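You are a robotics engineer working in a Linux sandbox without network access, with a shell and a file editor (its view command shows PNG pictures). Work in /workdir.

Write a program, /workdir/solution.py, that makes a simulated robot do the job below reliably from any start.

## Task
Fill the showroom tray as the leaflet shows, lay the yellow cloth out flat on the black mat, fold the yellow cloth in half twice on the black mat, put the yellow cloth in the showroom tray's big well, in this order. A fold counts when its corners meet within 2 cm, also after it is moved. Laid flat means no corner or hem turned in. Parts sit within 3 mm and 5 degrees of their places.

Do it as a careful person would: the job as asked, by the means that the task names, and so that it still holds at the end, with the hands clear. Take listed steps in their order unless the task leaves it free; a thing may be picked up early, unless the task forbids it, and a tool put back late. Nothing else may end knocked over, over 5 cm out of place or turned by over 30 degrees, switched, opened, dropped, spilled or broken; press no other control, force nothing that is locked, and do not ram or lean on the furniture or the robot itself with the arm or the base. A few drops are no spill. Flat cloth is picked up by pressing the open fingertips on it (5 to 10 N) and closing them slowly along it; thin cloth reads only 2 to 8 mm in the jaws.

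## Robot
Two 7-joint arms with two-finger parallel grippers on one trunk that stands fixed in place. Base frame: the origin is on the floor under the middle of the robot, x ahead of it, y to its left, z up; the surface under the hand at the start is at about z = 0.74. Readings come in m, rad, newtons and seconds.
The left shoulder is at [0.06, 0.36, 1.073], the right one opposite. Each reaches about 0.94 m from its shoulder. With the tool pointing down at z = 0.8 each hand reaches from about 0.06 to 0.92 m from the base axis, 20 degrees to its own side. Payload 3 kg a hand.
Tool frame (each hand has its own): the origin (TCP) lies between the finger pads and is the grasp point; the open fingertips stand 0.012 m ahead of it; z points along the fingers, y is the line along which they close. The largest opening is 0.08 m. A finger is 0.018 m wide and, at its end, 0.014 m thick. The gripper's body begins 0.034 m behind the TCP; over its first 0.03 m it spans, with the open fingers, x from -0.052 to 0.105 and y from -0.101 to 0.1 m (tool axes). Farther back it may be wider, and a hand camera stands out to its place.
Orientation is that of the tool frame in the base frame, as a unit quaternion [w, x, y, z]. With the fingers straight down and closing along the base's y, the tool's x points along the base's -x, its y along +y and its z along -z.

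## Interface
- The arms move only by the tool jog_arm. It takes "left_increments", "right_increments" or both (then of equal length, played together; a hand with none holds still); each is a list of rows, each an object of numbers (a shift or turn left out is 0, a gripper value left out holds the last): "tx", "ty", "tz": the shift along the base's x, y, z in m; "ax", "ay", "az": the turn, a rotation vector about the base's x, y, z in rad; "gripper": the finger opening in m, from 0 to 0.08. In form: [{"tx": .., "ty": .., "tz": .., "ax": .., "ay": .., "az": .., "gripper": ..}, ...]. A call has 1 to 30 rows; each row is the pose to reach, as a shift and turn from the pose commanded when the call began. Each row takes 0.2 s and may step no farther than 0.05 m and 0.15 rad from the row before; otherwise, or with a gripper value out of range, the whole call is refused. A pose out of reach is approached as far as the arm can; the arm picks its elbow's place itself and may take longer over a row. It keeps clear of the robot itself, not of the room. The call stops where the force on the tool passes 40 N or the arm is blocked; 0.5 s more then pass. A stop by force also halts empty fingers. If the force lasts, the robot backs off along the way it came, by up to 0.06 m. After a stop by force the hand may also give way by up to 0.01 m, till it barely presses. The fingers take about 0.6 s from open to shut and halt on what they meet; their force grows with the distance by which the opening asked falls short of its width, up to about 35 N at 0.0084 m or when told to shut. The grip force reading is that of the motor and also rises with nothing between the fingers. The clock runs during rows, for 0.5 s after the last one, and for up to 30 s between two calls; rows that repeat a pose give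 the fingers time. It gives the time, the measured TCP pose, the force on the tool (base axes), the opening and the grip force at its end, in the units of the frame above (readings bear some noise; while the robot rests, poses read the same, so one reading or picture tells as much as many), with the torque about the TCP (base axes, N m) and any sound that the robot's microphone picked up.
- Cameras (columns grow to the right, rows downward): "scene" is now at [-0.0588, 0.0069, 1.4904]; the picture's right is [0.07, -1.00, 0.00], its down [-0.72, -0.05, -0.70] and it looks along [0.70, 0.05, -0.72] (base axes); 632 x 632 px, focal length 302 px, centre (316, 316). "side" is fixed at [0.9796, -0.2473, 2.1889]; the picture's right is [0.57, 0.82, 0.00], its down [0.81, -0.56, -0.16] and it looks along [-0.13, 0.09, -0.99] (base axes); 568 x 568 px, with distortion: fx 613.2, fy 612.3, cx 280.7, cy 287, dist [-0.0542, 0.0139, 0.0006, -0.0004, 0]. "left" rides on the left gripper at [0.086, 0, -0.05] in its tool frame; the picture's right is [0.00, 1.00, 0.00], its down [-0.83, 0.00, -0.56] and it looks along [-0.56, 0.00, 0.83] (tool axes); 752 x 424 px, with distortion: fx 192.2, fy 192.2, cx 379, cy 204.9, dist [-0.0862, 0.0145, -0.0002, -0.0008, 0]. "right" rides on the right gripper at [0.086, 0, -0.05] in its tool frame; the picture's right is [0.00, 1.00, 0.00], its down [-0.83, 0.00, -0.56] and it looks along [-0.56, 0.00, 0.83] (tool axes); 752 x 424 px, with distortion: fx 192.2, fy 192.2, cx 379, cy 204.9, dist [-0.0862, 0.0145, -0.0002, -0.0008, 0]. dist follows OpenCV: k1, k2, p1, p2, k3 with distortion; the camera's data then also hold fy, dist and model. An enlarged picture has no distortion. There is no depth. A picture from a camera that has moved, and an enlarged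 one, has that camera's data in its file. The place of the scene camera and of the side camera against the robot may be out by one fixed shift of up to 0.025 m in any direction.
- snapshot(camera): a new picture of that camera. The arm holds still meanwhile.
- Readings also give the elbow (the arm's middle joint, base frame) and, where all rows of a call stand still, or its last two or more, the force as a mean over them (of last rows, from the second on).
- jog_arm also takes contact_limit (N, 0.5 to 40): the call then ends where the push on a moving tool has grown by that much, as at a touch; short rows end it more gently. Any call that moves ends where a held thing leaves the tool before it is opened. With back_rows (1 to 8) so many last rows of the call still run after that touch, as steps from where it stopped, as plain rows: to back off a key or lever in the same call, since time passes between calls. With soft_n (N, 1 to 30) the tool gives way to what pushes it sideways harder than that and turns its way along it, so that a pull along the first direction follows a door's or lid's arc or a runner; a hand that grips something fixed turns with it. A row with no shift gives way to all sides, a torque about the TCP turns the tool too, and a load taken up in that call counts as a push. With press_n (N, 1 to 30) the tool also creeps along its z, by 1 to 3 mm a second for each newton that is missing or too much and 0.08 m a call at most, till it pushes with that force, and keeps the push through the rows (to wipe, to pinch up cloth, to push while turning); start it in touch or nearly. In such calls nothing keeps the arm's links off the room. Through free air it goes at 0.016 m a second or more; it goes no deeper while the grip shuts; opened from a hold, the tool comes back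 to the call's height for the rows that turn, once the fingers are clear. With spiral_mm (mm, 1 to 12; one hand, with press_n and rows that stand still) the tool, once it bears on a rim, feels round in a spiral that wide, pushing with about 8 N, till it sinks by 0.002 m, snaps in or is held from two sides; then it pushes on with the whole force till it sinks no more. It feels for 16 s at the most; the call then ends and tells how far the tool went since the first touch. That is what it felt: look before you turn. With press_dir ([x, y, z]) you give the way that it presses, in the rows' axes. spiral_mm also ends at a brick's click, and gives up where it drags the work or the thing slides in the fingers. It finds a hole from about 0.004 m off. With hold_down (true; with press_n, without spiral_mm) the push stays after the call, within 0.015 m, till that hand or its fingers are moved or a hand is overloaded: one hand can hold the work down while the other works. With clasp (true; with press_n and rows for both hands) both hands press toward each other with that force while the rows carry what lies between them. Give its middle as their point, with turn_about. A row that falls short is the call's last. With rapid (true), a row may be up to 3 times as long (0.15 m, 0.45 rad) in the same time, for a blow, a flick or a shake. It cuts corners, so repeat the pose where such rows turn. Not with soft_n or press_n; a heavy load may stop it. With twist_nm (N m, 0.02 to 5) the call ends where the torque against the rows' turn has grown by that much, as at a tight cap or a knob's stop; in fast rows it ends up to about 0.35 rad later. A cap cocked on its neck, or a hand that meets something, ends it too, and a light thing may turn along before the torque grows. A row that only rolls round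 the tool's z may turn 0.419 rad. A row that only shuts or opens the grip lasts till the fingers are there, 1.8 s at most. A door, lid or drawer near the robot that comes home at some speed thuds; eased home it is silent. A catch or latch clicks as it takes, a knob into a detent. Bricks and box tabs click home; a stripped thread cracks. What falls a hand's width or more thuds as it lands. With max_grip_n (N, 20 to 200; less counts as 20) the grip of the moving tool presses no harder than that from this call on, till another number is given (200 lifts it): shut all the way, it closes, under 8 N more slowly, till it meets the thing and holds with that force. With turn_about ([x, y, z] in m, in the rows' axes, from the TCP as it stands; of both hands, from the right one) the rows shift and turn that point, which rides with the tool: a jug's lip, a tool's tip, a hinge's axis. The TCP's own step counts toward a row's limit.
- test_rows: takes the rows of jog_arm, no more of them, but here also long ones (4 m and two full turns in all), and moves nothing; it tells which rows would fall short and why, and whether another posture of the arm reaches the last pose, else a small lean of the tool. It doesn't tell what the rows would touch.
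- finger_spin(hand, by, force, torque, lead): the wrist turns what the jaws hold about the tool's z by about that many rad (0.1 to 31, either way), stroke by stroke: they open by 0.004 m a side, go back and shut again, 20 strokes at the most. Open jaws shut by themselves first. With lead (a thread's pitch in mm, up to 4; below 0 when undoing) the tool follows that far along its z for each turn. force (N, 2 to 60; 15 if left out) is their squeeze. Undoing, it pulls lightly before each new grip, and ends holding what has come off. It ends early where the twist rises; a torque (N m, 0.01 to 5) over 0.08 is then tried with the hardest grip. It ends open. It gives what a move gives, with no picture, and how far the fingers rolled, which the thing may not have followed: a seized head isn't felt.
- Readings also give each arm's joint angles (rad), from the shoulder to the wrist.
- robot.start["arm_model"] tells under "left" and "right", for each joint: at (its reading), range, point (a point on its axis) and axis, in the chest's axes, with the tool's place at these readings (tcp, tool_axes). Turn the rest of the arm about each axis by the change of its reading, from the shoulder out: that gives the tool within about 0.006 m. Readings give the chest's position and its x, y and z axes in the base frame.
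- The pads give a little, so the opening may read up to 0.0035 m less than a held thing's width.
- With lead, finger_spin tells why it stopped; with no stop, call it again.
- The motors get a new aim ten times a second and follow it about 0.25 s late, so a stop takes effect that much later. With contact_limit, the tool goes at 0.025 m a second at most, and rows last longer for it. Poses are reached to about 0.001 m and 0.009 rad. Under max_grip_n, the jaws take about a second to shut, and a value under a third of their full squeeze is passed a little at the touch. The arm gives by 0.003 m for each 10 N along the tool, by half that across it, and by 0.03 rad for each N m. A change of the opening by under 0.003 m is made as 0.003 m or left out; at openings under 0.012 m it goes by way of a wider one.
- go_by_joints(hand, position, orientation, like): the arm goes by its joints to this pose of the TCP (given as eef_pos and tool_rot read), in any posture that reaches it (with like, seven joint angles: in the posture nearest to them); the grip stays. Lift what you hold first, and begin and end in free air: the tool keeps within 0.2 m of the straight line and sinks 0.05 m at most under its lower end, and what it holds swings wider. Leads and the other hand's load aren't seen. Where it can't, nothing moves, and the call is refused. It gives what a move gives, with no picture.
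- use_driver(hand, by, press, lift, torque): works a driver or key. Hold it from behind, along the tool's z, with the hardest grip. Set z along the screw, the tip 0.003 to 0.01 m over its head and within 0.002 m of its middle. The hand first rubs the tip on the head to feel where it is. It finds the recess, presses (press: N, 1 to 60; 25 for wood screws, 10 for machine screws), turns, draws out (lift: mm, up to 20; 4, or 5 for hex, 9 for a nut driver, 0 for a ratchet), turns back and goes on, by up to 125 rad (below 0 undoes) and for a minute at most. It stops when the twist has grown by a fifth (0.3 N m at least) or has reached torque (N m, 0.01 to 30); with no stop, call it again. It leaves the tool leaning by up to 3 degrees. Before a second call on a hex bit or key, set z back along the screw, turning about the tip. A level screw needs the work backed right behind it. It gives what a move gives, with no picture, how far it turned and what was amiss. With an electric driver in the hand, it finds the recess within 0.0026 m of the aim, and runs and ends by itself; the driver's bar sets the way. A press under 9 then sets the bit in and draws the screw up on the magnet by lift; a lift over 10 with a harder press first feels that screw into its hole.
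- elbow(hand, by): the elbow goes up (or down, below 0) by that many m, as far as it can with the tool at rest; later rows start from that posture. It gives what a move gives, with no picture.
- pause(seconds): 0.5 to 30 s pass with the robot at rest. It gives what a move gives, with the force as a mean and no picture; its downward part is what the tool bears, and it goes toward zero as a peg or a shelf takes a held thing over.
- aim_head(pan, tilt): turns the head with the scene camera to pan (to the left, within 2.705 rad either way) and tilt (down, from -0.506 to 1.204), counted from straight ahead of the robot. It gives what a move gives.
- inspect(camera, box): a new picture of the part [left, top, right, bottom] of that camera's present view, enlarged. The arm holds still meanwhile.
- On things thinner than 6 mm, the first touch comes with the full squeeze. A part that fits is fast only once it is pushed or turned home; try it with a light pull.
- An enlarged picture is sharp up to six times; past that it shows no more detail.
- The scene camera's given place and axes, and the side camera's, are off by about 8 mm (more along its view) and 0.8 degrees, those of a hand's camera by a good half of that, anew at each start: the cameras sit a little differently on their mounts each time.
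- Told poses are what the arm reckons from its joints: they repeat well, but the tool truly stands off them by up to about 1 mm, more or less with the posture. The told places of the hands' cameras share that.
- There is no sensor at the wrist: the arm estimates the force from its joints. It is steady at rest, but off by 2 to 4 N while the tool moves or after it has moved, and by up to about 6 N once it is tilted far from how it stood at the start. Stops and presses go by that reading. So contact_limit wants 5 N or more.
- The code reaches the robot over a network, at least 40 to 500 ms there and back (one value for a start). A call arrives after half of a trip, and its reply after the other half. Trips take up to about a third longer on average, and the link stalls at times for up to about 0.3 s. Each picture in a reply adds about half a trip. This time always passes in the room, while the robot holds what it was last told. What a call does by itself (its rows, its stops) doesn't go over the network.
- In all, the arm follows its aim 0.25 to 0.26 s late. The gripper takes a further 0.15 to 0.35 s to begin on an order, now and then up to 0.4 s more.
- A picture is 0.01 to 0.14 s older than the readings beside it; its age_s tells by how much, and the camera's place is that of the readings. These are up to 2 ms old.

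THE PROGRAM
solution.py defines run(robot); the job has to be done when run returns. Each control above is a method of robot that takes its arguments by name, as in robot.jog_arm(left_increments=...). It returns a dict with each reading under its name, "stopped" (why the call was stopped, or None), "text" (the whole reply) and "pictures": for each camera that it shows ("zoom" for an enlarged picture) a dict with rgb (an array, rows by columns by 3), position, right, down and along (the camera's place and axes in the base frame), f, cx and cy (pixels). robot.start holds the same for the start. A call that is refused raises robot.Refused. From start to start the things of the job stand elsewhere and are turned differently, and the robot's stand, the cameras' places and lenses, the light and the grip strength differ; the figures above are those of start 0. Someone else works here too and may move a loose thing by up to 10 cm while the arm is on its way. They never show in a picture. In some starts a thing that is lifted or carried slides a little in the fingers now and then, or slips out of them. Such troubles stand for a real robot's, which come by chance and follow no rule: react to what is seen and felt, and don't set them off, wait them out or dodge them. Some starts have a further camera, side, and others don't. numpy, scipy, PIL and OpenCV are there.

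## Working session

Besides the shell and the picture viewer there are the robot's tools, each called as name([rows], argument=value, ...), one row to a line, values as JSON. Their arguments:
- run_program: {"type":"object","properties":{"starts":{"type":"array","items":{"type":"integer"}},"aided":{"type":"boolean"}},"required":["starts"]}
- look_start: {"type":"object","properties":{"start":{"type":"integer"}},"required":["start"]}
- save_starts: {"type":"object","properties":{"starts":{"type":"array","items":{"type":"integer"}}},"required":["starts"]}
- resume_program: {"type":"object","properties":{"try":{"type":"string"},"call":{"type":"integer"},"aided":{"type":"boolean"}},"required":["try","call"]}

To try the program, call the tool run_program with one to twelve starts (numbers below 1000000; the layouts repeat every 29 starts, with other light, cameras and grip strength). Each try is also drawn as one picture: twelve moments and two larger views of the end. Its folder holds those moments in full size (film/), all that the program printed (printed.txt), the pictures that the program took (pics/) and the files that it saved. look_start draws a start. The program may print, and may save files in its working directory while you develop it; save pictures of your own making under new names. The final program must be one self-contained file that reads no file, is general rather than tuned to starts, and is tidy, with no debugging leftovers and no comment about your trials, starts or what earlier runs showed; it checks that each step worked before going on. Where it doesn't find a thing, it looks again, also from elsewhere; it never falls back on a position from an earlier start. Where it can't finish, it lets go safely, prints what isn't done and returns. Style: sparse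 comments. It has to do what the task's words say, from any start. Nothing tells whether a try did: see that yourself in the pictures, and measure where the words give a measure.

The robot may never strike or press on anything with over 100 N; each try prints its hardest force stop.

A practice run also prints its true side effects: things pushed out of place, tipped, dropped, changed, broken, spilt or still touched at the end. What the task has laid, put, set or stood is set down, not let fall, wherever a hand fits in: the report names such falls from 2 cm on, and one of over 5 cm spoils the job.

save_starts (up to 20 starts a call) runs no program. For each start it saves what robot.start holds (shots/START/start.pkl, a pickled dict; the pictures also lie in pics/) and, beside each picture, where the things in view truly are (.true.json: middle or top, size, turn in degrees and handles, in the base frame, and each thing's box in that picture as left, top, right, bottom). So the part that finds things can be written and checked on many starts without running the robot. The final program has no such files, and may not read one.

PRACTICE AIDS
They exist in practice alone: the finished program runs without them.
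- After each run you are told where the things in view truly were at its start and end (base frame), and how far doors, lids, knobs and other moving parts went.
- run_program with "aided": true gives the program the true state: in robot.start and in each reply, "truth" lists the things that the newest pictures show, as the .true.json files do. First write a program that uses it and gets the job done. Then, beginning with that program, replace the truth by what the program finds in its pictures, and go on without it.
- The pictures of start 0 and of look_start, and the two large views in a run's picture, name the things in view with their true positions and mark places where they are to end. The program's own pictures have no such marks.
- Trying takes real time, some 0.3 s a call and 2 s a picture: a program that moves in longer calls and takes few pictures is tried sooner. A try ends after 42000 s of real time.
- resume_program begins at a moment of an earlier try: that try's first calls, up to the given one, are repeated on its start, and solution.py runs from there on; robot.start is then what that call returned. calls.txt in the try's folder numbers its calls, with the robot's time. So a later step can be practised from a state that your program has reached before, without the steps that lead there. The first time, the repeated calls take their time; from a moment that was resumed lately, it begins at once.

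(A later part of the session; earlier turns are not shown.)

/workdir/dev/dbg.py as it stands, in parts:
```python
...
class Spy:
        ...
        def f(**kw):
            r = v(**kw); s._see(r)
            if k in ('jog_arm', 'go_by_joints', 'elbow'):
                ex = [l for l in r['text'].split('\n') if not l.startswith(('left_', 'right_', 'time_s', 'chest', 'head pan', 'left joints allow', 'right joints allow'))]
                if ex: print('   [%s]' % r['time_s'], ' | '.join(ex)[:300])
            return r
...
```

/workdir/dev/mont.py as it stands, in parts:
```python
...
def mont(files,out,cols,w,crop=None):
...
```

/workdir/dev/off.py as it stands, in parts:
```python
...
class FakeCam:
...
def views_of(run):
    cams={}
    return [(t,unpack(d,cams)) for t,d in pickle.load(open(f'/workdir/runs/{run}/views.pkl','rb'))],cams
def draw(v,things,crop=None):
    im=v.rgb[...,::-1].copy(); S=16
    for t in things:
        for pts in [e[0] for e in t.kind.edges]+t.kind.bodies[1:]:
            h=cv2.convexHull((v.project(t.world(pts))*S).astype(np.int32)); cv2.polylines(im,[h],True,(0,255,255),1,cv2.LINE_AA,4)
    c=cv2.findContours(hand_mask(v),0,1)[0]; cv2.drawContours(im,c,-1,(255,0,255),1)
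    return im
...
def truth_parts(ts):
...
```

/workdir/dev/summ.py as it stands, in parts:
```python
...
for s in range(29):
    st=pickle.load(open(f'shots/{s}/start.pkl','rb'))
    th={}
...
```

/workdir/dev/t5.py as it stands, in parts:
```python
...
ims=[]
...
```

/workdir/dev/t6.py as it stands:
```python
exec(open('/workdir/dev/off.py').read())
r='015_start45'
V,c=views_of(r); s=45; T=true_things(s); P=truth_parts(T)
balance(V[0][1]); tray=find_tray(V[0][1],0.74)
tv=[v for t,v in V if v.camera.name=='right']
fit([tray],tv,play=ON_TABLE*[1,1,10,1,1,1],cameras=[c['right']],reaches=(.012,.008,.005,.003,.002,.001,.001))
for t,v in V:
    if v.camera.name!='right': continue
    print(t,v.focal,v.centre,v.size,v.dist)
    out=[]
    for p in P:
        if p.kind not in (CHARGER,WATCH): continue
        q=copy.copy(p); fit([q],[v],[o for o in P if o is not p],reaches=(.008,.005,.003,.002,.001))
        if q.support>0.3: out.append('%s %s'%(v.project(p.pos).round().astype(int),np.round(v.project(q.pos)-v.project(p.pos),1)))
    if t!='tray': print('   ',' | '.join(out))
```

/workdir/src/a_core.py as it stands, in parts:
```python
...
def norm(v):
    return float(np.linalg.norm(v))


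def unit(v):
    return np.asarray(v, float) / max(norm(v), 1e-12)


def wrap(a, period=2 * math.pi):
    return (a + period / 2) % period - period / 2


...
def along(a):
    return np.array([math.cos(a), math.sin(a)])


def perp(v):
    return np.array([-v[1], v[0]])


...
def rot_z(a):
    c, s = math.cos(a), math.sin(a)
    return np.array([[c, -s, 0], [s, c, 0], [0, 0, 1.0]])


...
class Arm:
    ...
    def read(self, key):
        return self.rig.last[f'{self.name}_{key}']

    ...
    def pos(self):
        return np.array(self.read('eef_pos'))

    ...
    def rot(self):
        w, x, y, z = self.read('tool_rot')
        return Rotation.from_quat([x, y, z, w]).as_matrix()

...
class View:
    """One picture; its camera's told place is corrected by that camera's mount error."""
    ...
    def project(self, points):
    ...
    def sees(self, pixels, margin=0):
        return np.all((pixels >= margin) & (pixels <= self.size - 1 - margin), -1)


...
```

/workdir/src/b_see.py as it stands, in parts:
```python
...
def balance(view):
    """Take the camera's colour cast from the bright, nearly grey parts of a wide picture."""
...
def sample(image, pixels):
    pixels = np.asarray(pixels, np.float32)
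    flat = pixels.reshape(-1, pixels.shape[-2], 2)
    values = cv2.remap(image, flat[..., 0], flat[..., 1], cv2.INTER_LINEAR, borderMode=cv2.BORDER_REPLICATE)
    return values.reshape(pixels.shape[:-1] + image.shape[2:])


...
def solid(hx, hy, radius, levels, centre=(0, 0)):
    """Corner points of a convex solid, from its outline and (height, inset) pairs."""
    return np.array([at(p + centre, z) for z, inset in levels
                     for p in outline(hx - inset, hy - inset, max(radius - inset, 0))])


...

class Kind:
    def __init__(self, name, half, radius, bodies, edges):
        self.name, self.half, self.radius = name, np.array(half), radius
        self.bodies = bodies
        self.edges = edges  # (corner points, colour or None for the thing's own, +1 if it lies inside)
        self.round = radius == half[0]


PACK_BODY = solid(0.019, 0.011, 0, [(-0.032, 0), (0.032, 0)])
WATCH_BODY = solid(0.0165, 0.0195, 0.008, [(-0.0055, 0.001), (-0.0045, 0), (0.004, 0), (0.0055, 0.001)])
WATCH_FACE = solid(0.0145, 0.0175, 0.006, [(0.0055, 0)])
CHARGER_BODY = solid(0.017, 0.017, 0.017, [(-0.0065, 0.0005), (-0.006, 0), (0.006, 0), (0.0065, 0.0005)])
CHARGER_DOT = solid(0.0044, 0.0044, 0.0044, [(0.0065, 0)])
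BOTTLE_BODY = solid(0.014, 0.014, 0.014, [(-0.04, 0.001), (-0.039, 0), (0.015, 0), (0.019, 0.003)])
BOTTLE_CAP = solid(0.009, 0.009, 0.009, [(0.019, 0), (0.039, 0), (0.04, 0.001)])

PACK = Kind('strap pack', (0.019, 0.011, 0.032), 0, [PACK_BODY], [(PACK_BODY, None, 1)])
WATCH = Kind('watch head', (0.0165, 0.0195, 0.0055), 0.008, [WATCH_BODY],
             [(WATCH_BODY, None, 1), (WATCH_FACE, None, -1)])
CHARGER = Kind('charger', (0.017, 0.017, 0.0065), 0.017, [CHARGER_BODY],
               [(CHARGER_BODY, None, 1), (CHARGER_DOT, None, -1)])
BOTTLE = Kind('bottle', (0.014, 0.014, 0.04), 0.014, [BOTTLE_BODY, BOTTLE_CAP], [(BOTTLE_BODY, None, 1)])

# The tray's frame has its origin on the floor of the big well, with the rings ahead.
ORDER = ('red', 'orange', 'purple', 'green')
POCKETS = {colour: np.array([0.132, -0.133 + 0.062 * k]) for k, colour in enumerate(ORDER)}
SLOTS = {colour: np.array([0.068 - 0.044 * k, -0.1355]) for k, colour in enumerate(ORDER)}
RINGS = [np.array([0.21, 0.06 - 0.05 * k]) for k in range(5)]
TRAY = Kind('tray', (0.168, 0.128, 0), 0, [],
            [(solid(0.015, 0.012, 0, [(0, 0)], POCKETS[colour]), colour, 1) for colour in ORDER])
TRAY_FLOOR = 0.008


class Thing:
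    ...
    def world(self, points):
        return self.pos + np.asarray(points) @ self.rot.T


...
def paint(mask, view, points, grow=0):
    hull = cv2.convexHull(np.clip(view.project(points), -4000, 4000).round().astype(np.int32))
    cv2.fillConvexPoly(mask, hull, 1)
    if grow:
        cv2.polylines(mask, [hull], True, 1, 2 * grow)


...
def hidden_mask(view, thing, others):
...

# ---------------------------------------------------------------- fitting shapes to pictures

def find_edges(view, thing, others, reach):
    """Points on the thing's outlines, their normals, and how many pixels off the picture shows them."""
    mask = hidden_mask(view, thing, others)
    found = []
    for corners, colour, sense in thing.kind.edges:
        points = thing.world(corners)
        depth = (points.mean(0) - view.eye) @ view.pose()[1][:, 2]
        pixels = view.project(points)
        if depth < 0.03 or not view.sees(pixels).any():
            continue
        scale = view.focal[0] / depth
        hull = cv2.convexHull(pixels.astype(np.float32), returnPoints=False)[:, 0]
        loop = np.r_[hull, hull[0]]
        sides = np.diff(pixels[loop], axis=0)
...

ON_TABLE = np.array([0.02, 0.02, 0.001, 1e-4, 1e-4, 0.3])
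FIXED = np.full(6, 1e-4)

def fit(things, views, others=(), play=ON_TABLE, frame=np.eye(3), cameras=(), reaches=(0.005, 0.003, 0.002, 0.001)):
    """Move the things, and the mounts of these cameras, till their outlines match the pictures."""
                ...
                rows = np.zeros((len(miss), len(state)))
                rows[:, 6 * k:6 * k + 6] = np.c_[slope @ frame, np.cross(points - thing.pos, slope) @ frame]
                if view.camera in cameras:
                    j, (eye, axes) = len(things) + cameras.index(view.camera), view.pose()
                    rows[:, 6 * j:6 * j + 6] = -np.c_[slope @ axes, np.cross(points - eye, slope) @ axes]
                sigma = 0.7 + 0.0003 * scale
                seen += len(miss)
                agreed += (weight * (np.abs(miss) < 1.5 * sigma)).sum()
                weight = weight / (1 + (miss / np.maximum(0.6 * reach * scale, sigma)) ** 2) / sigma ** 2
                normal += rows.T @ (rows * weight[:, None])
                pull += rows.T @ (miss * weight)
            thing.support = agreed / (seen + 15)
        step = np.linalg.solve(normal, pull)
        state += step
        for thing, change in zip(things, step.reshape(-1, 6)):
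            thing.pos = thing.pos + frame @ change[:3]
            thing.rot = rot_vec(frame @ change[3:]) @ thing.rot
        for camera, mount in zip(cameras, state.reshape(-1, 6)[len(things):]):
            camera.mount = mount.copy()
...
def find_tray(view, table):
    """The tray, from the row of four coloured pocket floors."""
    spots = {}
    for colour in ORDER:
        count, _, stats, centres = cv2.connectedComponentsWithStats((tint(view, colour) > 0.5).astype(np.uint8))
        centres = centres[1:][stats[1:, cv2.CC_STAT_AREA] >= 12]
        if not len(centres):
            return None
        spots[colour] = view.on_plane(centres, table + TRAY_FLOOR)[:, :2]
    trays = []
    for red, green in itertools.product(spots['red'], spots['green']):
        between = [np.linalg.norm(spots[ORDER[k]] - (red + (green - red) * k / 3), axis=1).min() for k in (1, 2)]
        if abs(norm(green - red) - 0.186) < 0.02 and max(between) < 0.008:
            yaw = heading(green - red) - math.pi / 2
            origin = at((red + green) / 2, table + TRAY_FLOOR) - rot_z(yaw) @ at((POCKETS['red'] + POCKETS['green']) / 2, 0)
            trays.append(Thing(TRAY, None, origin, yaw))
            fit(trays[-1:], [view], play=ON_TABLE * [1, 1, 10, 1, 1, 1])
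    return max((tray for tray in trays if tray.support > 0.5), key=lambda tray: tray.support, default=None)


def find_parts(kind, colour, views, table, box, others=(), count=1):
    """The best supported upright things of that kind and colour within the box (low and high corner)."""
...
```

```bash
cd /workdir; python3 - <<'EOF'
s=open('src/b_see.py').read()
s=s.replace("ON_TABLE = np.array([0.02, 0.02, 0.001, 1e-4, 1e-4, 0.3])","ON_TABLE = np.array([0.02, 0.02, 3e-5, 1e-4, 1e-4, 0.3])")
s=s.replace("/ sigma ** 2\n","/ sigma ** 2\n                weight *= min(1, 16 / len(miss))\n")
s=s.replace("ON_TABLE * [1, 1, 10, 1, 1, 1]","UPRIGHT").replace("FIXED = np.full(6, 1e-4)","UPRIGHT = np.array([0.02, 0.02, 0.01, 1e-4, 1e-4, 0.3])\nFIXED = np.full(6, 1e-4)")
open('src/b_see.py','w').write(s)
EOF
sed -i 's/ON_TABLE\*\[1,1,10,1,1,1\]/UPRIGHT/' dev/t5.py dev/t6.py
cat > dev/t7.py <<'EOF'
exec(open('/workdir/dev/off.py').read())
class Rg: arms=[]
cam=FakeCam('right'); cam.rig=Rg; cam.mount=np.load('tmp/mount0.npy')
def load(f):
    d=json.load(open(f[:-4]+'.json')); d['rgb']=cv2.imread(f)[...,::-1].copy(); return View(d,cam)
P=truth_parts(true_things(0)); ims=[]
for n in ('012','014','015','016','017','018'):
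    v=load(f'runs/004_start0/pics/{n}_zoom.png')
    p=min(P,key=lambda p:norm(v.project(p.pos)-v.size/2)); q=copy.copy(p)
    fit([q],[v],play=UPRIGHT)
    print(q,(q.pos-p.pos)*1000,round(math.degrees(wrap(q.yaw-p.yaw)),1),round(q.support,2))
    im=draw(v,[q]); c=v.project(q.pos).astype(int)
    if q.kind is BOTTLE:
        for z in (-0.028,0.002): cv2.polylines(im,[(v.project(q.world(solid(.014,.014,.014,[(z,0)])))*16).astype(np.int32)],True,(0,0,255),1,cv2.LINE_AA,4)
    ims.append(cv2.getRectSubPix(im,(440,340),(int(c[0]),int(c[1]))))
mont(ims,'tmp/m1.png',3,640)
EOF
python3 dev/t7.py
```

```text
green watch head [ 5.9366 -3.795  -7.9205] 0.2 0.8
purple watch head [ 3.8841 -0.1257 -6.2177] 0.2 0.88
orange watch head [-1.899  -2.0422 -6.5591] -0.1 0.75
red watch head [-1.6632  1.7994 -6.7306] -0.3 0.77
charger [ 0.4765 -0.0647 -2.1799] -0.9 0.82
bottle [ 1.0006 -1.8794 -6.5354] 3.6 0.49
```

View /workdir/tmp/m1.png

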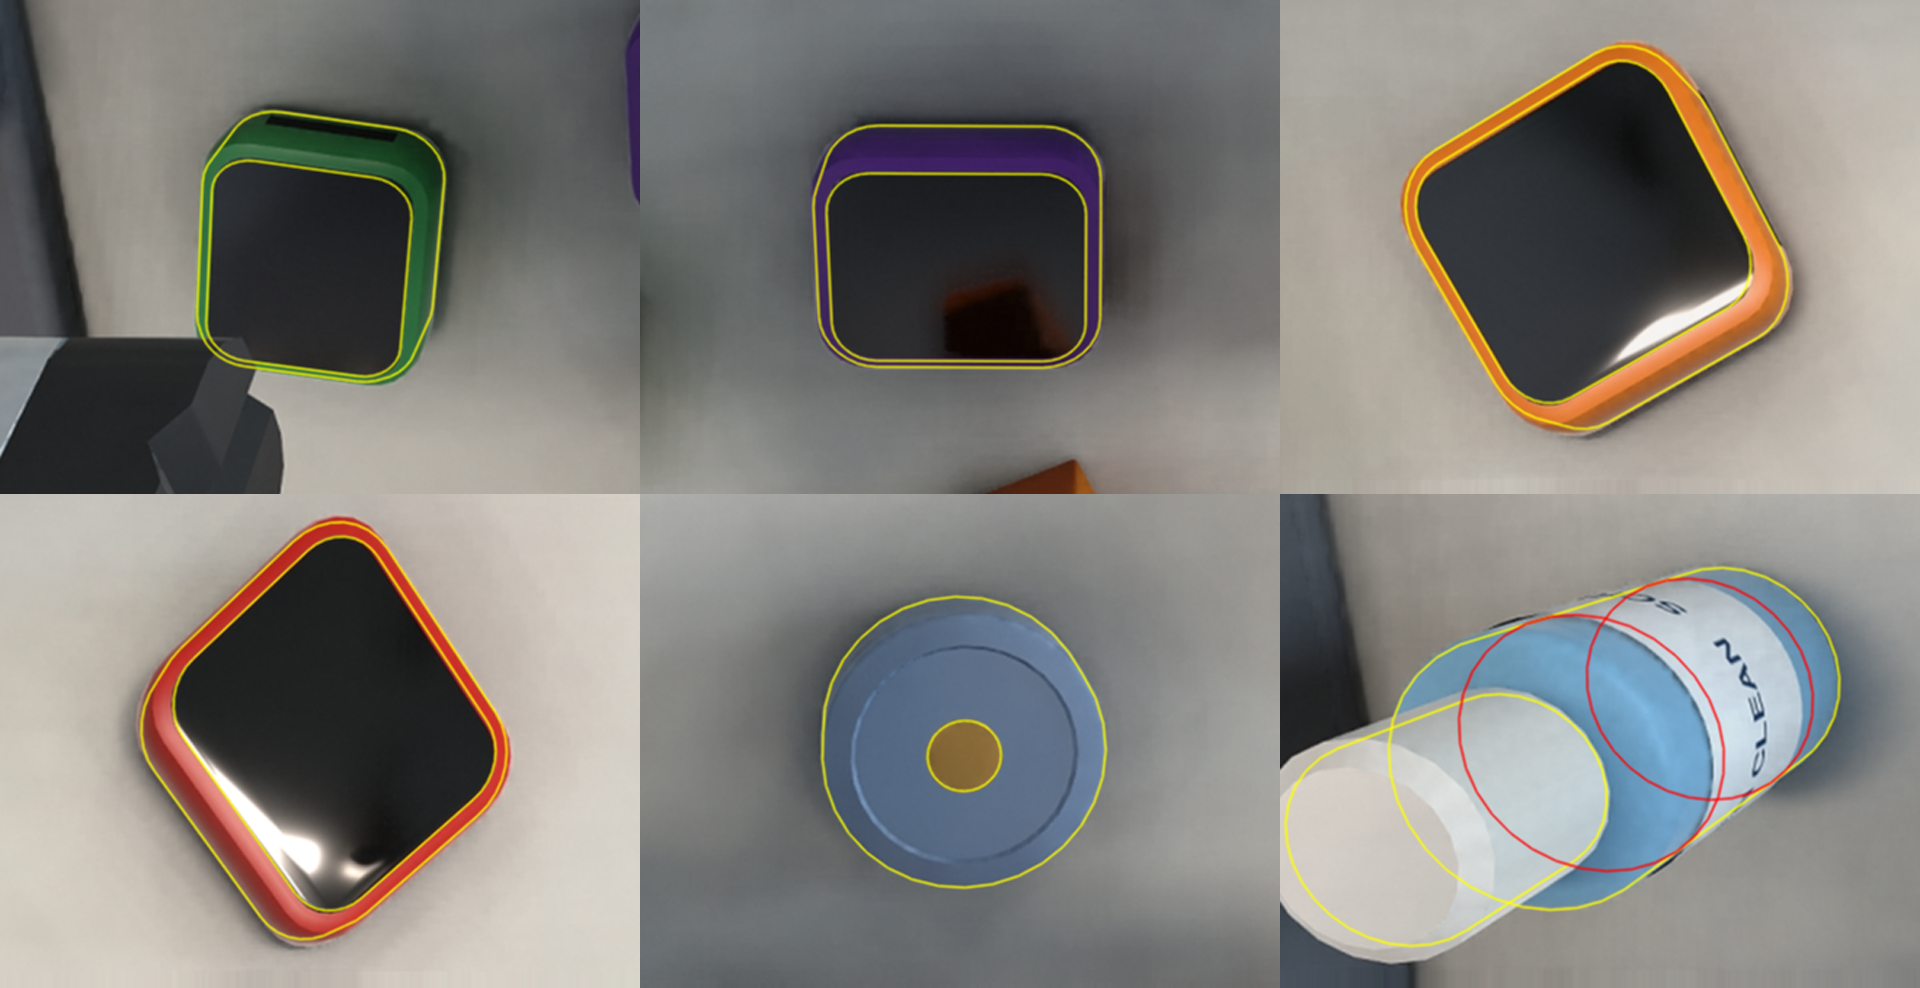

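```bash
cd /workdir; python3 - <<'EOF'
s=open('src/b_see.py').read()
s=s.replace("solid(0.0165, 0.0195, 0.008, [(-0.0055, 0.001), (-0.0045, 0), (0.004, 0), (0.0055, 0.001)])","solid(0.016, 0.019, 0.0075, [(-0.0055, 0.0005), (-0.005, 0), (0.004, 0), (0.0055, 0.001)])")
s=s.replace("solid(0.0145, 0.0175, 0.006,","solid(0.014, 0.017, 0.0055,")
s=s.replace("(0.0165, 0.0195, 0.0055), 0.008","(0.016, 0.019, 0.0055), 0.0075")
s=s.replace("solid(0.017, 0.017, 0.017, [(-0.0065","solid(0.0169, 0.0169, 0.0169, [(-0.0065")
s=s.replace("[(-0.04, 0.001), (-0.039, 0), (0.015, 0), (0.019, 0.003)]","[(-0.04, 0.001), (-0.039, 0), (0.012, 0), (0.015, 0.002), (0.018, 0.006)]")
s=s.replace("[(0.019, 0), (0.039, 0), (0.04, 0.001)]","[(0.018, 0), (0.038, 0), (0.04, 0.002)]")
open('src/b_see.py','w').write(s)
EOF
sed -i 's/fit(\[q\],\[v\],play=UPRIGHT)/fit([q],[v],play=UPRIGHT); print((q.pos-p.pos)*1000,end=" "); q=copy.copy(p); fit([q],[v])/; s/(-0.028,0.002)/(-0.028,0.003)/' dev/t7.py
python3 - <<'EOF'
s=open('/workdir/dev/t7.py').read()
s=s.replace("mont(ims,'tmp/m1.png',3,640)","""ims=ims[4:]
cam=FakeCam('scene'); cam.rig=Rg; v=load('runs/004_start0/pics/021_zoom.png'); Q=[copy.copy(p) for p in P]
fit(Q,[v],Q,play=FIXED,cameras=[cam],reaches=(.02,.02,.012,.008,.005,.003,.002,.001)); print(cam.mount*1000,[round(q.support,2) for q in Q])
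im=cv2.resize(v.rgb,None,fx=4,fy=4,interpolation=cv2.INTER_CUBIC)[...,::-1].copy()
for q in Q:
    if q.kind is BOTTLE:
        for pts in q.kind.bodies+[solid(.014,.014,.014,[(z,0)]) for z in (-0.028,0.003)]:
            cv2.polylines(im,[cv2.convexHull(((v.project(q.world(pts))*4+1.5)*16).astype(np.int32))],True,(0,0,255),1,cv2.LINE_AA,4)
        c=v.project(q.pos)*4; ims.append(cv2.getRectSubPix(im,(780,600),(int(c[0]),int(c[1]))))
mont(ims,'tmp/m1.png',3,560)""")
open('/workdir/dev/t7.py','w').write(s)
EOF
python3 dev/t7.py
```

```text
[ 2.8216 -1.8565 -3.4355] green watch head [ 0.3205 -0.3111 -0.0009] 0.1 0.77
[ 1.0036  0.3527 -1.4465] purple watch head [ 0.1272  0.5016 -0.0005] 0.2 0.85
[-0.8176 -0.2623 -1.5155] orange watch head [-0.4778  0.2598 -0.0006] -0.2 0.76
[-0.3934  0.2733 -1.5434] red watch head [ 0.0101 -0.1858 -0.0005] -0.3 0.71
[ 0.1762 -0.1477 -1.1273] charger [-0.1404 -0.2403 -0.0005] 0.0 0.82
[ 0.3935 -0.6774 -2.2607] bottle [ 0.0398  0.1824 -0.0008] 0.0 0.43
[ 15.47    39.1024  17.0631  51.1689 -15.1465  31.4   ] [np.float32(0.31), np.float32(0.0), np.float32(0.0), np.float32(0.16), np.float32(0.0), np.float32(0.04), np.float32(0.23), np.float32(0.01), np.float32(0.01), np.float32(0.2), np.float32(0.02), np.float32(0.02), np.float32(0.19)]
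```

View /workdir/tmp/m1.png

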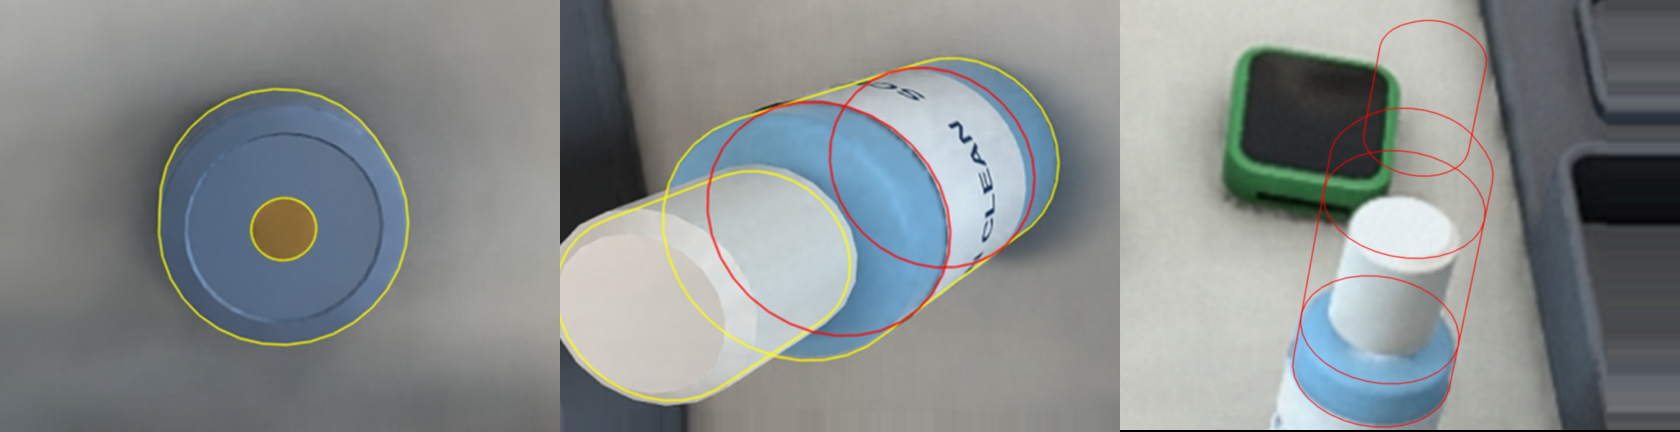

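```bash
cd /workdir; python3 - <<'EOF'
s=open('src/b_see.py').read()
a=s.index("class Kind:"); b=s.index("# The tray's frame")
s=s[:a]+'''class Kind:
    """Its edges are outlines of coloured areas: (corner points, colour, side of the colour, what covers them)."""

    def __init__(self, name, half, radius, bodies, edges):
        self.name, self.half, self.radius = name, np.array(half), radius
        self.bodies, self.edges = bodies, edges
        self.round = radius == half[0]


def disc(radius, levels):
    return solid(radius, radius, radius, levels)


PACK_BODY = solid(0.019, 0.011, 0, [(-0.032, 0), (0.032, 0)])
WATCH_BODY = solid(0.0159, 0.0189, 0.0075, [(-0.0055, 0.0005), (-0.005, 0), (0.004, 0), (0.0055, 0.001)])
WATCH_FACE = solid(0.0139, 0.0169, 0.0055, [(0.0055, 0)])
CHARGER_BODY = disc(0.0168, [(-0.0065, 0.0005), (-0.006, 0), (0.006, 0), (0.0065, 0.0005)])
CHARGER_DOT = disc(0.0044, [(0.0065, 0)])
BOTTLE_FOOT = disc(0.0139, [(-0.04, 0.001), (-0.039, 0), (-0.026, 0)])
BOTTLE_LABEL = disc(0.0142, [(-0.026, 0), (0.003, 0)])
BOTTLE_SHOULDER = disc(0.0139, [(0.003, 0), (0.012, 0), (0.015, 0.002), (0.018, 0.006)])
BOTTLE_CAP = disc(0.0095, [(0.018, 0), (0.038, 0), (0.04, 0.002)])

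PACK = Kind('strap pack', (0.019, 0.011, 0.032), 0, [PACK_BODY], [(PACK_BODY, None, 1, [])])
WATCH = Kind('watch head', (0.016, 0.019, 0.0055), 0.0075, [WATCH_BODY],
             [(WATCH_BODY, None, 1, []), (WATCH_FACE, None, -1, [])])
CHARGER = Kind('charger', (0.017, 0.017, 0.0065), 0.017, [CHARGER_BODY],
               [(CHARGER_BODY, None, 1, []), (CHARGER_DOT, None, -1, [])])
BOTTLE = Kind('bottle', (0.014, 0.014, 0.04), 0.014, [np.r_[BOTTLE_FOOT, BOTTLE_SHOULDER], BOTTLE_CAP],
              [(BOTTLE_FOOT, None, 1, [BOTTLE_LABEL, BOTTLE_SHOULDER]), (BOTTLE_SHOULDER, None, 1, [BOTTLE_CAP])])

'''+s[b:]
s=s.replace("POCKETS[colour]), colour, 1) for","POCKETS[colour]), colour, 1, []) for")
s=s.replace("""    mask = hidden_mask(view, thing, others)
    found = []
    for corners, colour, sense in thing.kind.edges:
""","""    hidden, found = hidden_mask(view, thing, others), []
    for corners, colour, sense, covers in thing.kind.edges:
        mask = hidden.copy() if covers else hidden
        for cover in covers:
            paint(mask, view, thing.world(cover), 1)
""")
s+='''

def calibrate(camera, views, parts, table):
    """Find a camera's mount error from parts whose places are known."""
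    packs = [part for part in parts if part.kind is PACK]
    shifts = [pack.pos - seen.pos for pack in packs for seen in
              find_parts(PACK, pack.colour, views[:1], table, (pack.pos[:2] - 0.06, pack.pos[:2] + 0.06))]
    if shifts:
        camera.mount[:3] += np.median(shifts, axis=0) @ views[0].told_rot
    copies = [copy.copy(part) for part in parts]
    for used in (views[:1], views):
        fit(copies, used, copies, play=FIXED, cameras=[camera], reaches=(0.01, 0.007, 0.005, 0.003, 0.002, 0.001))
    return np.percentile([part.support for part in copies], 75) > 0.5
'''
open('src/b_see.py','w').write(s)
EOF
cat > dev/t5.py <<'EOF'
exec(open('/workdir/dev/off.py').read())
ims=[]
def near(p,T): return min((t for t in T if t.kind is p.kind and t.colour==p.colour),key=lambda t:norm(t.pos-p.pos))
def cmp(p,T):
    t=near(p,T)
    return '%s%s %.1f/%.0f .%02d'%(p.colour[0],p.kind.name[0],1000*norm((t.pos-p.pos)[:2]),0 if p.kind.round else math.degrees(wrap(p.yaw-t.yaw,math.pi)),p.support*100)
for r in sorted(glob.glob('runs/015*')):
    t0=time.time()
    V,c=views_of(r[5:]); s=int(r.split('start')[1]); T=true_things(s); TP=truth_parts(T)
    lv=[v for t,v in V if t=='left']; hv=[v for t,v in V if t=='scene']
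    balance(V[0][1]); balance(lv[0]); balance(hv[0])
    tray=find_tray(V[0][1],0.74)
    tv=[v for t,v in V if v.camera.name=='right']
    fit([tray],tv,play=UPRIGHT,cameras=[c['right']],reaches=(.012,.008,.005,.003,.002,.001,.001))
    well=np.array([t for t in T if 'well' in t['name']][0]['top'])
    sv=[v for t,v in V if t=='survey']; table=tray.pos[2]-TRAY_FLOOR
    box=(tray.pos[:2]+[-.15,.1],tray.pos[:2]+[.32,.45]); P=[]
    for kind,col,n in [(PACK,k,1) for k in ORDER]+[(WATCH,k,1) for k in ORDER]+[(CHARGER,'blue',4),(BOTTLE,'sky',1)]:
        P+=find_parts(kind,col,sv,table,box,P,n)
    fit(P,sv,P,reaches=(.003,.002,.001))
    print(s,len(P),'; '.join(cmp(p,TP) for p in P),(tray.pos-well)*1000,round(tray.yaw,4))
    print('   ',calibrate(c['left'],lv,P,table),calibrate(c['scene'],hv,P,table),c['left'].mount*1000,c['scene'].mount*1000,round(time.time()-t0,1))
    for p in P:
        if p.kind is not WATCH: continue
        t=near(p,TP); 
        if abs(wrap(p.yaw-t.yaw))>2: p.rot=p.rot@rot_z(math.pi)
        best=max([v for t,v in V],key=lambda v:(unit(v.eye-p.pos)@p.rot[:,0])*v.focal[0]/norm(v.eye-p.pos)*v.sees(v.project(p.pos)))
        g=np.stack(np.broadcast_arrays(0.016,np.linspace(-.02,.02,200)[None],np.linspace(.008,-.008,80)[:,None]),-1)
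        ims.append(sample(best.rgb,best.project(p.world(g)))[...,::-1].copy())
mont(ims,'tmp/m1.png',8,200)
EOF
python3 dev/t5.py
```

```text
31 12 rs 0.2/-0 .92; os 0.3/0 .95; ps 0.4/3 .70; gs 1.0/0 .73; rw 0.6/1 .65; ow 1.1/0 .67; pw 0.3/-1 .58; gw 0.8/0 .62; bc 0.8/0 .46; bc 0.6/0 .42; bc 1.5/0 .51; sb 0.4/0 .75 [ 0.3957  0.0277 -1.7841] 0.0006
    True True [-6.2166 -0.4866 -3.8849 12.0223 -2.1386 -5.5877] [ 11.5633 -11.9431  -5.0813   6.4847  -1.8101  -5.3815] 3.0
32 13 rs 1.0/-0 .93; os 1.0/-0 .96; ps 0.3/1 .79; gs 1.1/-0 .77; rw 0.2/0 .67; ow 0.6/-0 .63; pw 0.4/0 .59; gw 0.7/-0 .58; bc 0.1/0 .69; bc 0.4/0 .65; bc 1.0/0 .61; bc 0.5/0 .60; sb 0.4/0 .79 [ 0.674  -0.4044 -3.9951] 0.0002
    True True [-7.1991  0.6557  4.8767 16.5914  5.3338 -1.2753] [-0.3556 -7.5402 -4.2923 -5.1472 -7.446  -9.8888] 3.0
34 13 rs 0.3/-0 .85; os 0.5/-0 .88; ps 0.7/-5 .67; gs 0.4/-2 .71; rw 0.8/0 .49; ow 1.4/1 .74; pw 0.2/1 .50; gw 0.8/-1 .60; bc 1.3/0 .79; bc 0.9/0 .81; bc 0.9/0 .76; bc 1.0/0 .70; sb 0.1/0 .83 [ 0.0252  0.1583 -0.2559] 0.0001
    True True [ -2.4901   3.2187   3.9599   0.0198  -4.1076 -13.9062] [10.7118  5.2517  3.5156 15.8197 -5.5815 10.078 ] 3.0
37 13 rs 0.5/-1 .92; os 2.1/2 .87; ps 1.9/-1 .72; gs 1.0/-2 .78; rw 2.0/-0 .64; ow 1.8/-0 .67; pw 1.2/0 .60; gw 1.3/-0 .68; bc 0.8/0 .82; bc 1.1/0 .82; bc 1.3/0 .79; bc 1.3/0 .80; sb 1.3/0 .82 [ 0.2253 -0.9662  0.661 ] 0.0008
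    True True [-0.7822  6.1933  2.7002  6.8377 -6.4217 -6.4653] [ -2.3368   8.4231 -13.1752  17.0637  -5.6956  -4.1552] 2.9
40 13 rs 0.4/1 .91; os 0.4/-0 .85; ps 1.0/2 .81; gs 3.1/11 .46; rw 1.3/-0 .61; ow 1.9/0 .69; pw 0.6/-0 .60; gw 0.8/-1 .60; bc 1.0/0 .78; bc 1.9/0 .74; bc 0.6/0 .65; bc 0.7/0 .62; sb 0.5/0 .75 [-0.1445  0.2343  0.105 ] 0.0009
    True True [-1.176   5.3866 -2.0508 14.0631 -5.3054 -6.8602] [ -9.581  -13.7444   4.7449  -4.6582   2.343    8.1619] 3.0
45 13 rs 0.1/0 .78; os 0.5/1 .90; ps 1.8/-2 .62; gs 0.2/1 .62; rw 0.6/0 .64; ow 0.9/1 .55; pw 1.9/3 .47; gw 1.3/-3 .54; bc 0.3/0 .85; bc 0.4/0 .84; bc 0.9/0 .82; bc 0.9/0 .73; sb 1.1/0 .81 [-0.3072 -0.0446  0.6682] 0.0004
    True True [-2.0323  1.1045 -5.1384 10.5918 -0.3034 -2.507 ] [  0.7314   5.1611  -3.1804 -11.5805   7.6571  15.395 ] 3.0
53 13 rs 0.7/2 .80; os 0.9/0 .92; ps 1.3/2 .68; gs 1.1/-2 .80; rw 1.3/-0 .64; ow 2.6/4 .64; pw 1.9/-1 .44; gw 1.5/-0 .65; bc 2.3/0 .86; bc 2.0/0 .84; bc 0.7/0 .82; bc 2.3/0 .78; sb 1.4/0 .84 [-0.5101 -1.2662 -0.0324] 0.0019
    True True [-2.2146  6.5821 -1.937  19.3252 -2.8624 -3.3979] [13.2308 -5.2025 -1.5601 -6.1204 -1.2222  4.0156] 3.0
57 13 rs 0.7/-0 .94; os 0.6/-0 .93; ps 0.4/-2 .87; gs 1.0/0 .81; rw 0.7/0 .59; ow 0.6/1 .66; pw 0.6/1 .53; gw 0.6/0 .65; bc 0.4/0 .88; bc 0.9/0 .84; bc 1.0/0 .85; bc 0.7/0 .81; sb 1.0/0 .85 [0.0476 0.4528 0.512 ] 0.0005
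    True True [-4.8454  6.8941  3.9329 11.3705 -2.1355 10.6627] [ 21.5515  -3.0037 -18.4516   5.1643  13.3763  -0.3447] 2.9
```

View /workdir/tmp/m1.png

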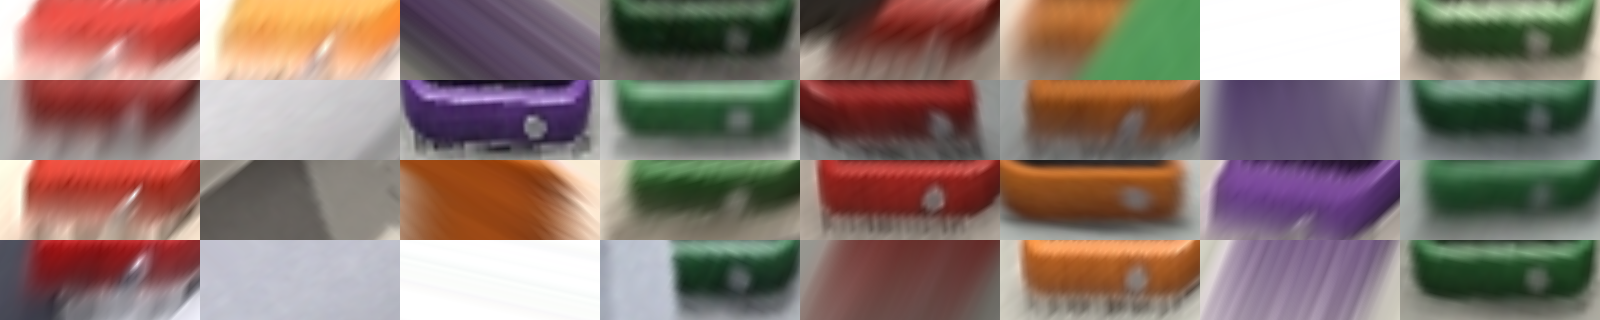

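```bash
cd /workdir; cat > dev/t8.py <<'EOF'
exec(open('/workdir/dev/off.py').read())
ims=[]
for r in sorted(glob.glob('runs/015*')):
    V,c=views_of(r[5:]); s=int(r.split('start')[1]); T=true_things(s)
    balance(V[0][1]); tray=find_tray(V[0][1],0.74)
    fit([tray],[v for t,v in V if v.camera.name=='right'],play=UPRIGHT,cameras=[c['right']],reaches=(.012,.008,.005,.003,.002,.001,.001))
    w=np.array([t for t in T if 'well' in t['name']][0]['top'])
    v=V[5][1]
    g=np.stack(np.broadcast_arrays(w[0]+np.linspace(.45,.15,300)[:,None],w[1]+np.linspace(.25,-.25,500)[None],0.74),-1)
    im=sample(v.rgb,v.project(g))[...,::-1].copy()
    for k in range(0,300,50): cv2.line(im,(0,k),(500,k),(0,0,255),1)
    for k in range(0,500,50): cv2.line(im,(k,0),(k,12),(0,0,255),1)
    cv2.putText(im,'%d %s'%(s,w[:2]),(5,290),0,.5,(0,0,255),1); ims.append(im)
ims.append(cv2.imread('runs/015_start31/pics/000_side.png')[134:434,34:534])
mont(ims,'tmp/m1.png',3,500)
EOF
python3 dev/t8.py
```

```text
(no output)
```

View /workdir/tmp/m1.png

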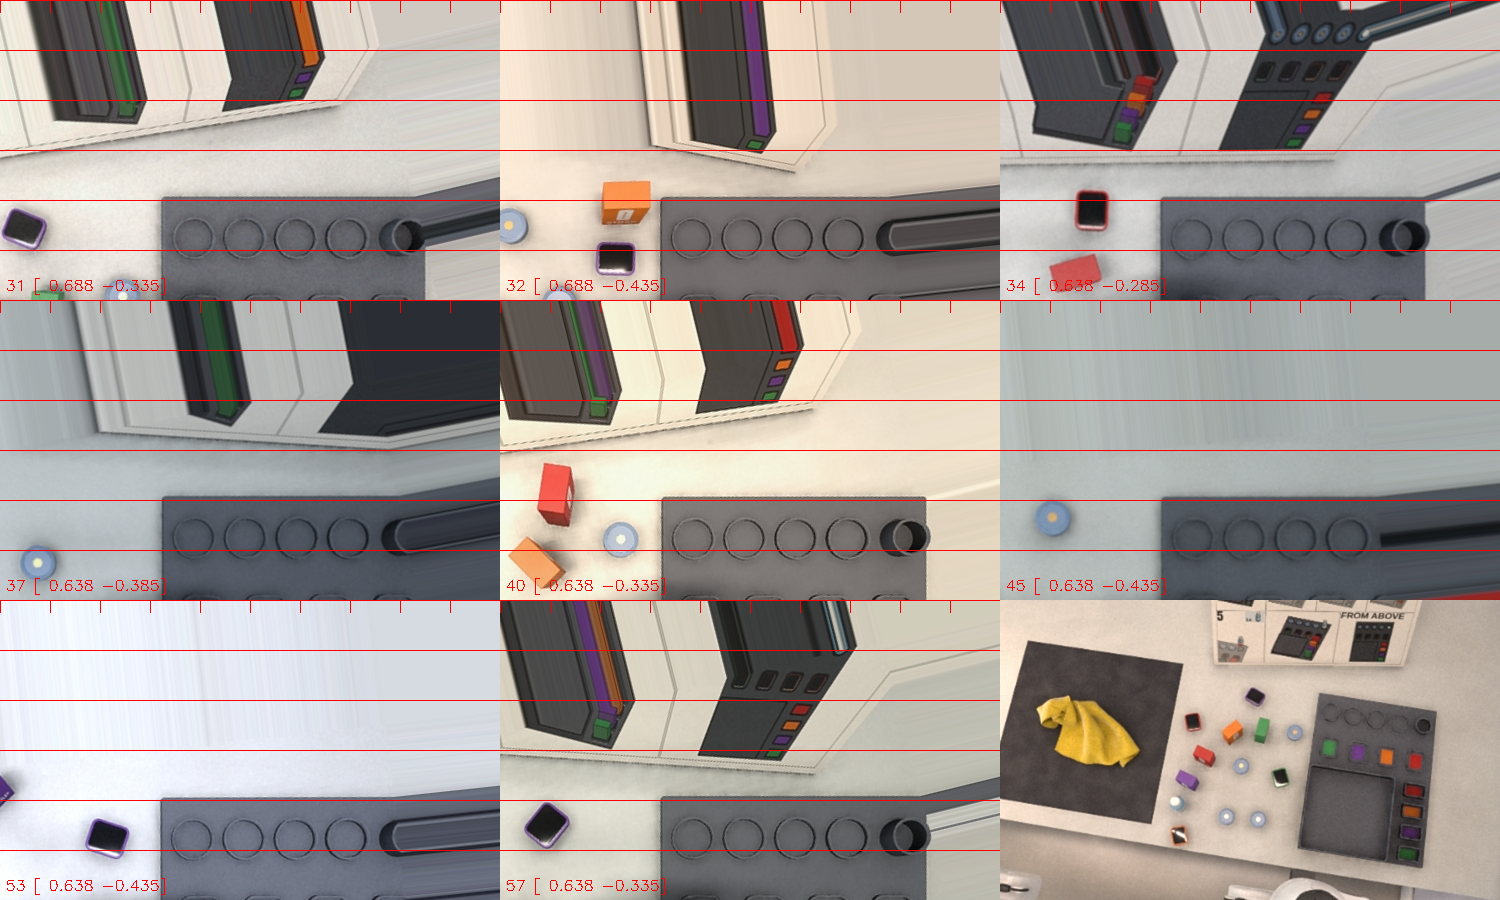

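```bash
cd /workdir; cat > dev/t9.py <<'EOF'
exec(open('/workdir/dev/off.py').read())
class Rg: arms=[]
ims=[]
for s in range(29):
    st=pickle.load(open(f'shots/{s}/start.pkl','rb')); T=true_things(s)
    w=np.array([t for t in T if 'well' in t['name']][0]['top'])
    cam=FakeCam('scene'); cam.rig=Rg; v=View(st['pictures']['side'],cam)
    g=np.stack(np.broadcast_arrays(w[0]+np.linspace(.6,-.2,200)[:,None],w[1]+np.linspace(.95,-.3,312)[None],0.74),-1)
    im=sample(v.rgb,v.project(g))[...,::-1].copy()
    cv2.putText(im,'%d'%s,(5,195),0,.6,(0,0,255),2); ims.append(im)
mont(ims,'tmp/m1.png',6,312)
EOF
python3 dev/t9.py
```

```text
(no output)
```

View /workdir/tmp/m1.png

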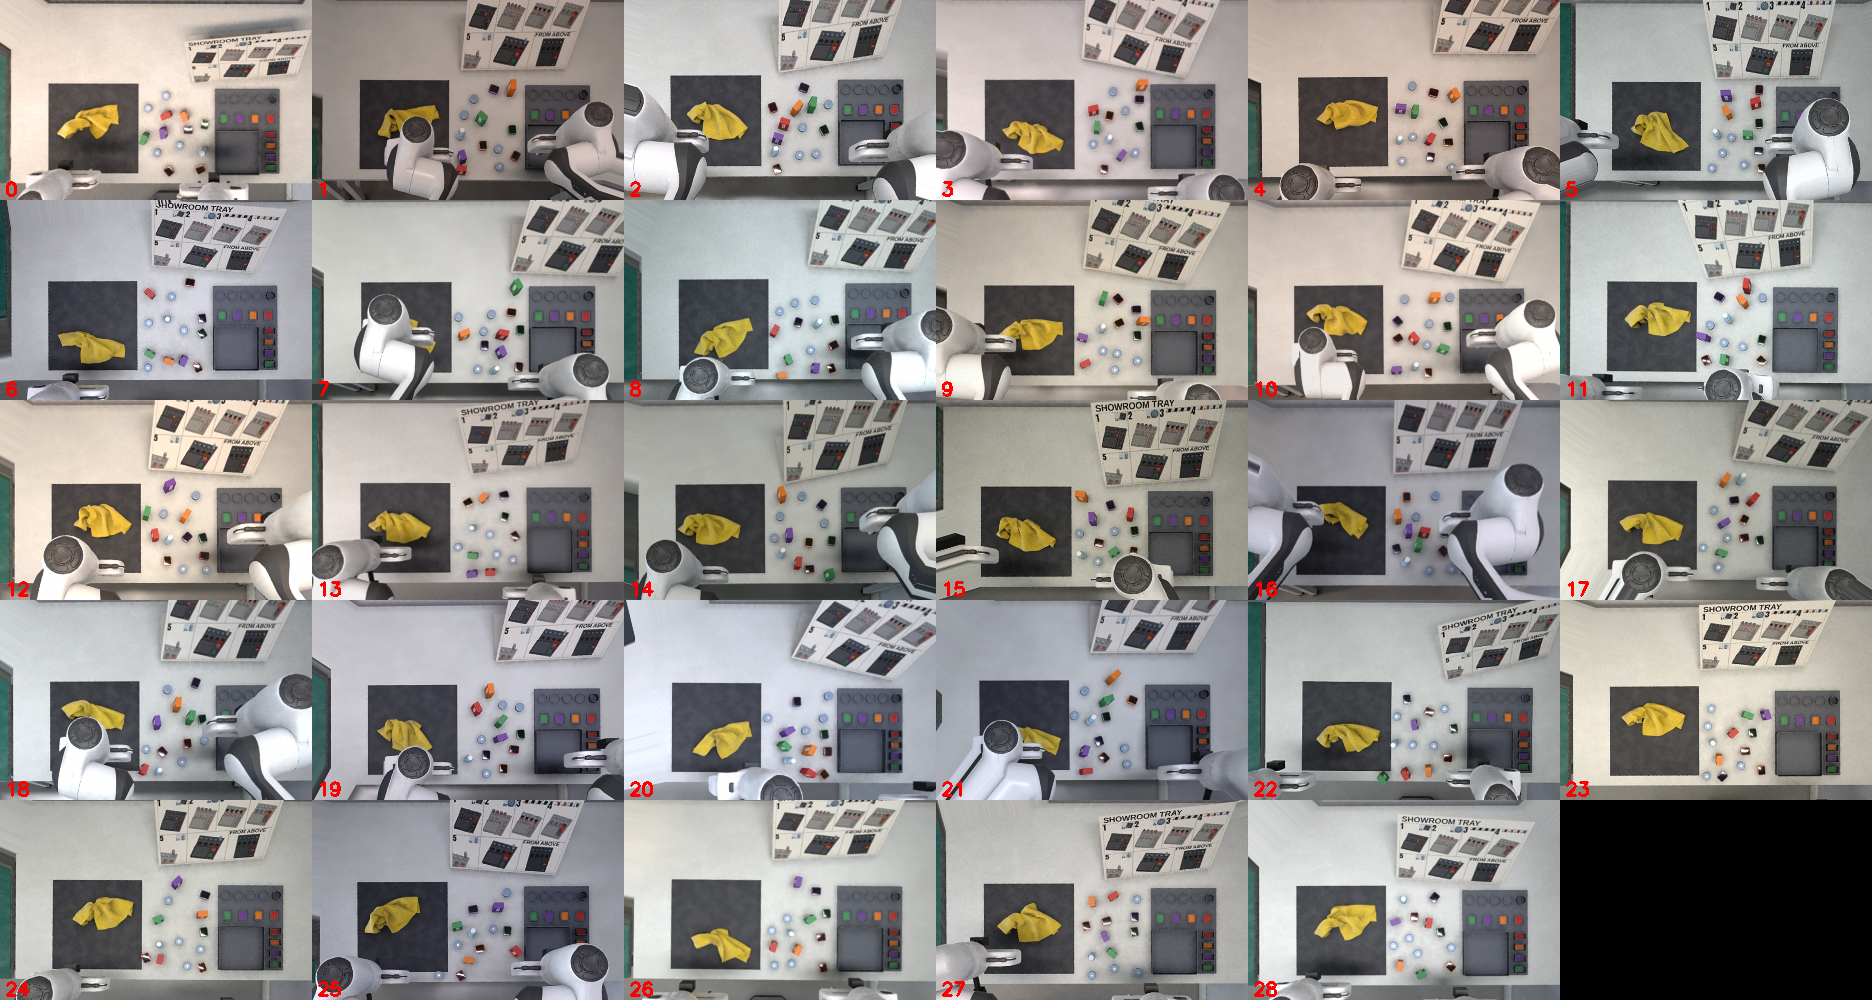

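```bash
cd /workdir; cat > dev/t10.py <<'EOF'
exec(open('/workdir/dev/off.py').read())
for r in ('015_start34','015_start57','015_start31','015_start32'):
    V,c=views_of(r); s=int(r.split('start')[1]); T=true_things(s)
    balance(V[0][1]); tray=find_tray(V[0][1],0.74)
    fit([tray],[v for t,v in V if v.camera.name=='right'],play=UPRIGHT,cameras=[c['right']],reaches=(.012,.008,.005,.003,.002,.001,.001))
    w=np.array([t for t in T if 'well' in t['name']][0]['top'])
    vs=[V[k][1] for k in (4,5,6,7,8)]; G=[cv2.GaussianBlur(v.rgb.mean(-1).astype(np.float32),(0,0),1.5) for v in vs]
    a,b=np.meshgrid(np.linspace(-.1,.1,50),np.linspace(.02,.16,35))
    def sc(p):
        n=along(p[1]); P=np.dstack([w[:2]+[p[0],0]+a[...,None]*perp(n)+(b*math.sin(p[2]))[...,None]*n,0.74+b*math.cos(p[2])])
        X=[(sample(g,px),v.sees(px)) for v,g in zip(vs,G) for px in [v.project(P)]]; out=[]
        for (x,m),(y,k) in itertools.combinations(X,2):
            if (m&k).sum()>300: out.append(np.corrcoef(x[m&k],y[m&k])[0,1])
        return -np.mean(out) if out else 0
    best=min(itertools.product(np.arange(.26,.38,.015),np.arange(-.24,.25,.08),np.arange(0.1,.8,.1)),key=sc)
    o=optimize.minimize(sc,best,method='Nelder-Mead'); print(s,o.x,o.fun)
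EOF
python3 dev/t10.py
```

```text
34 [0.2847 0.     0.5094] -0.9974164876953445
57 [ 0.2745 -0.066   0.5161] -0.9964067142506152
31 [0.3348 0.1559 0.4292] -0.9960723557017458
32 [ 0.2848 -0.1918  0.5283] -0.9863234894898163
```

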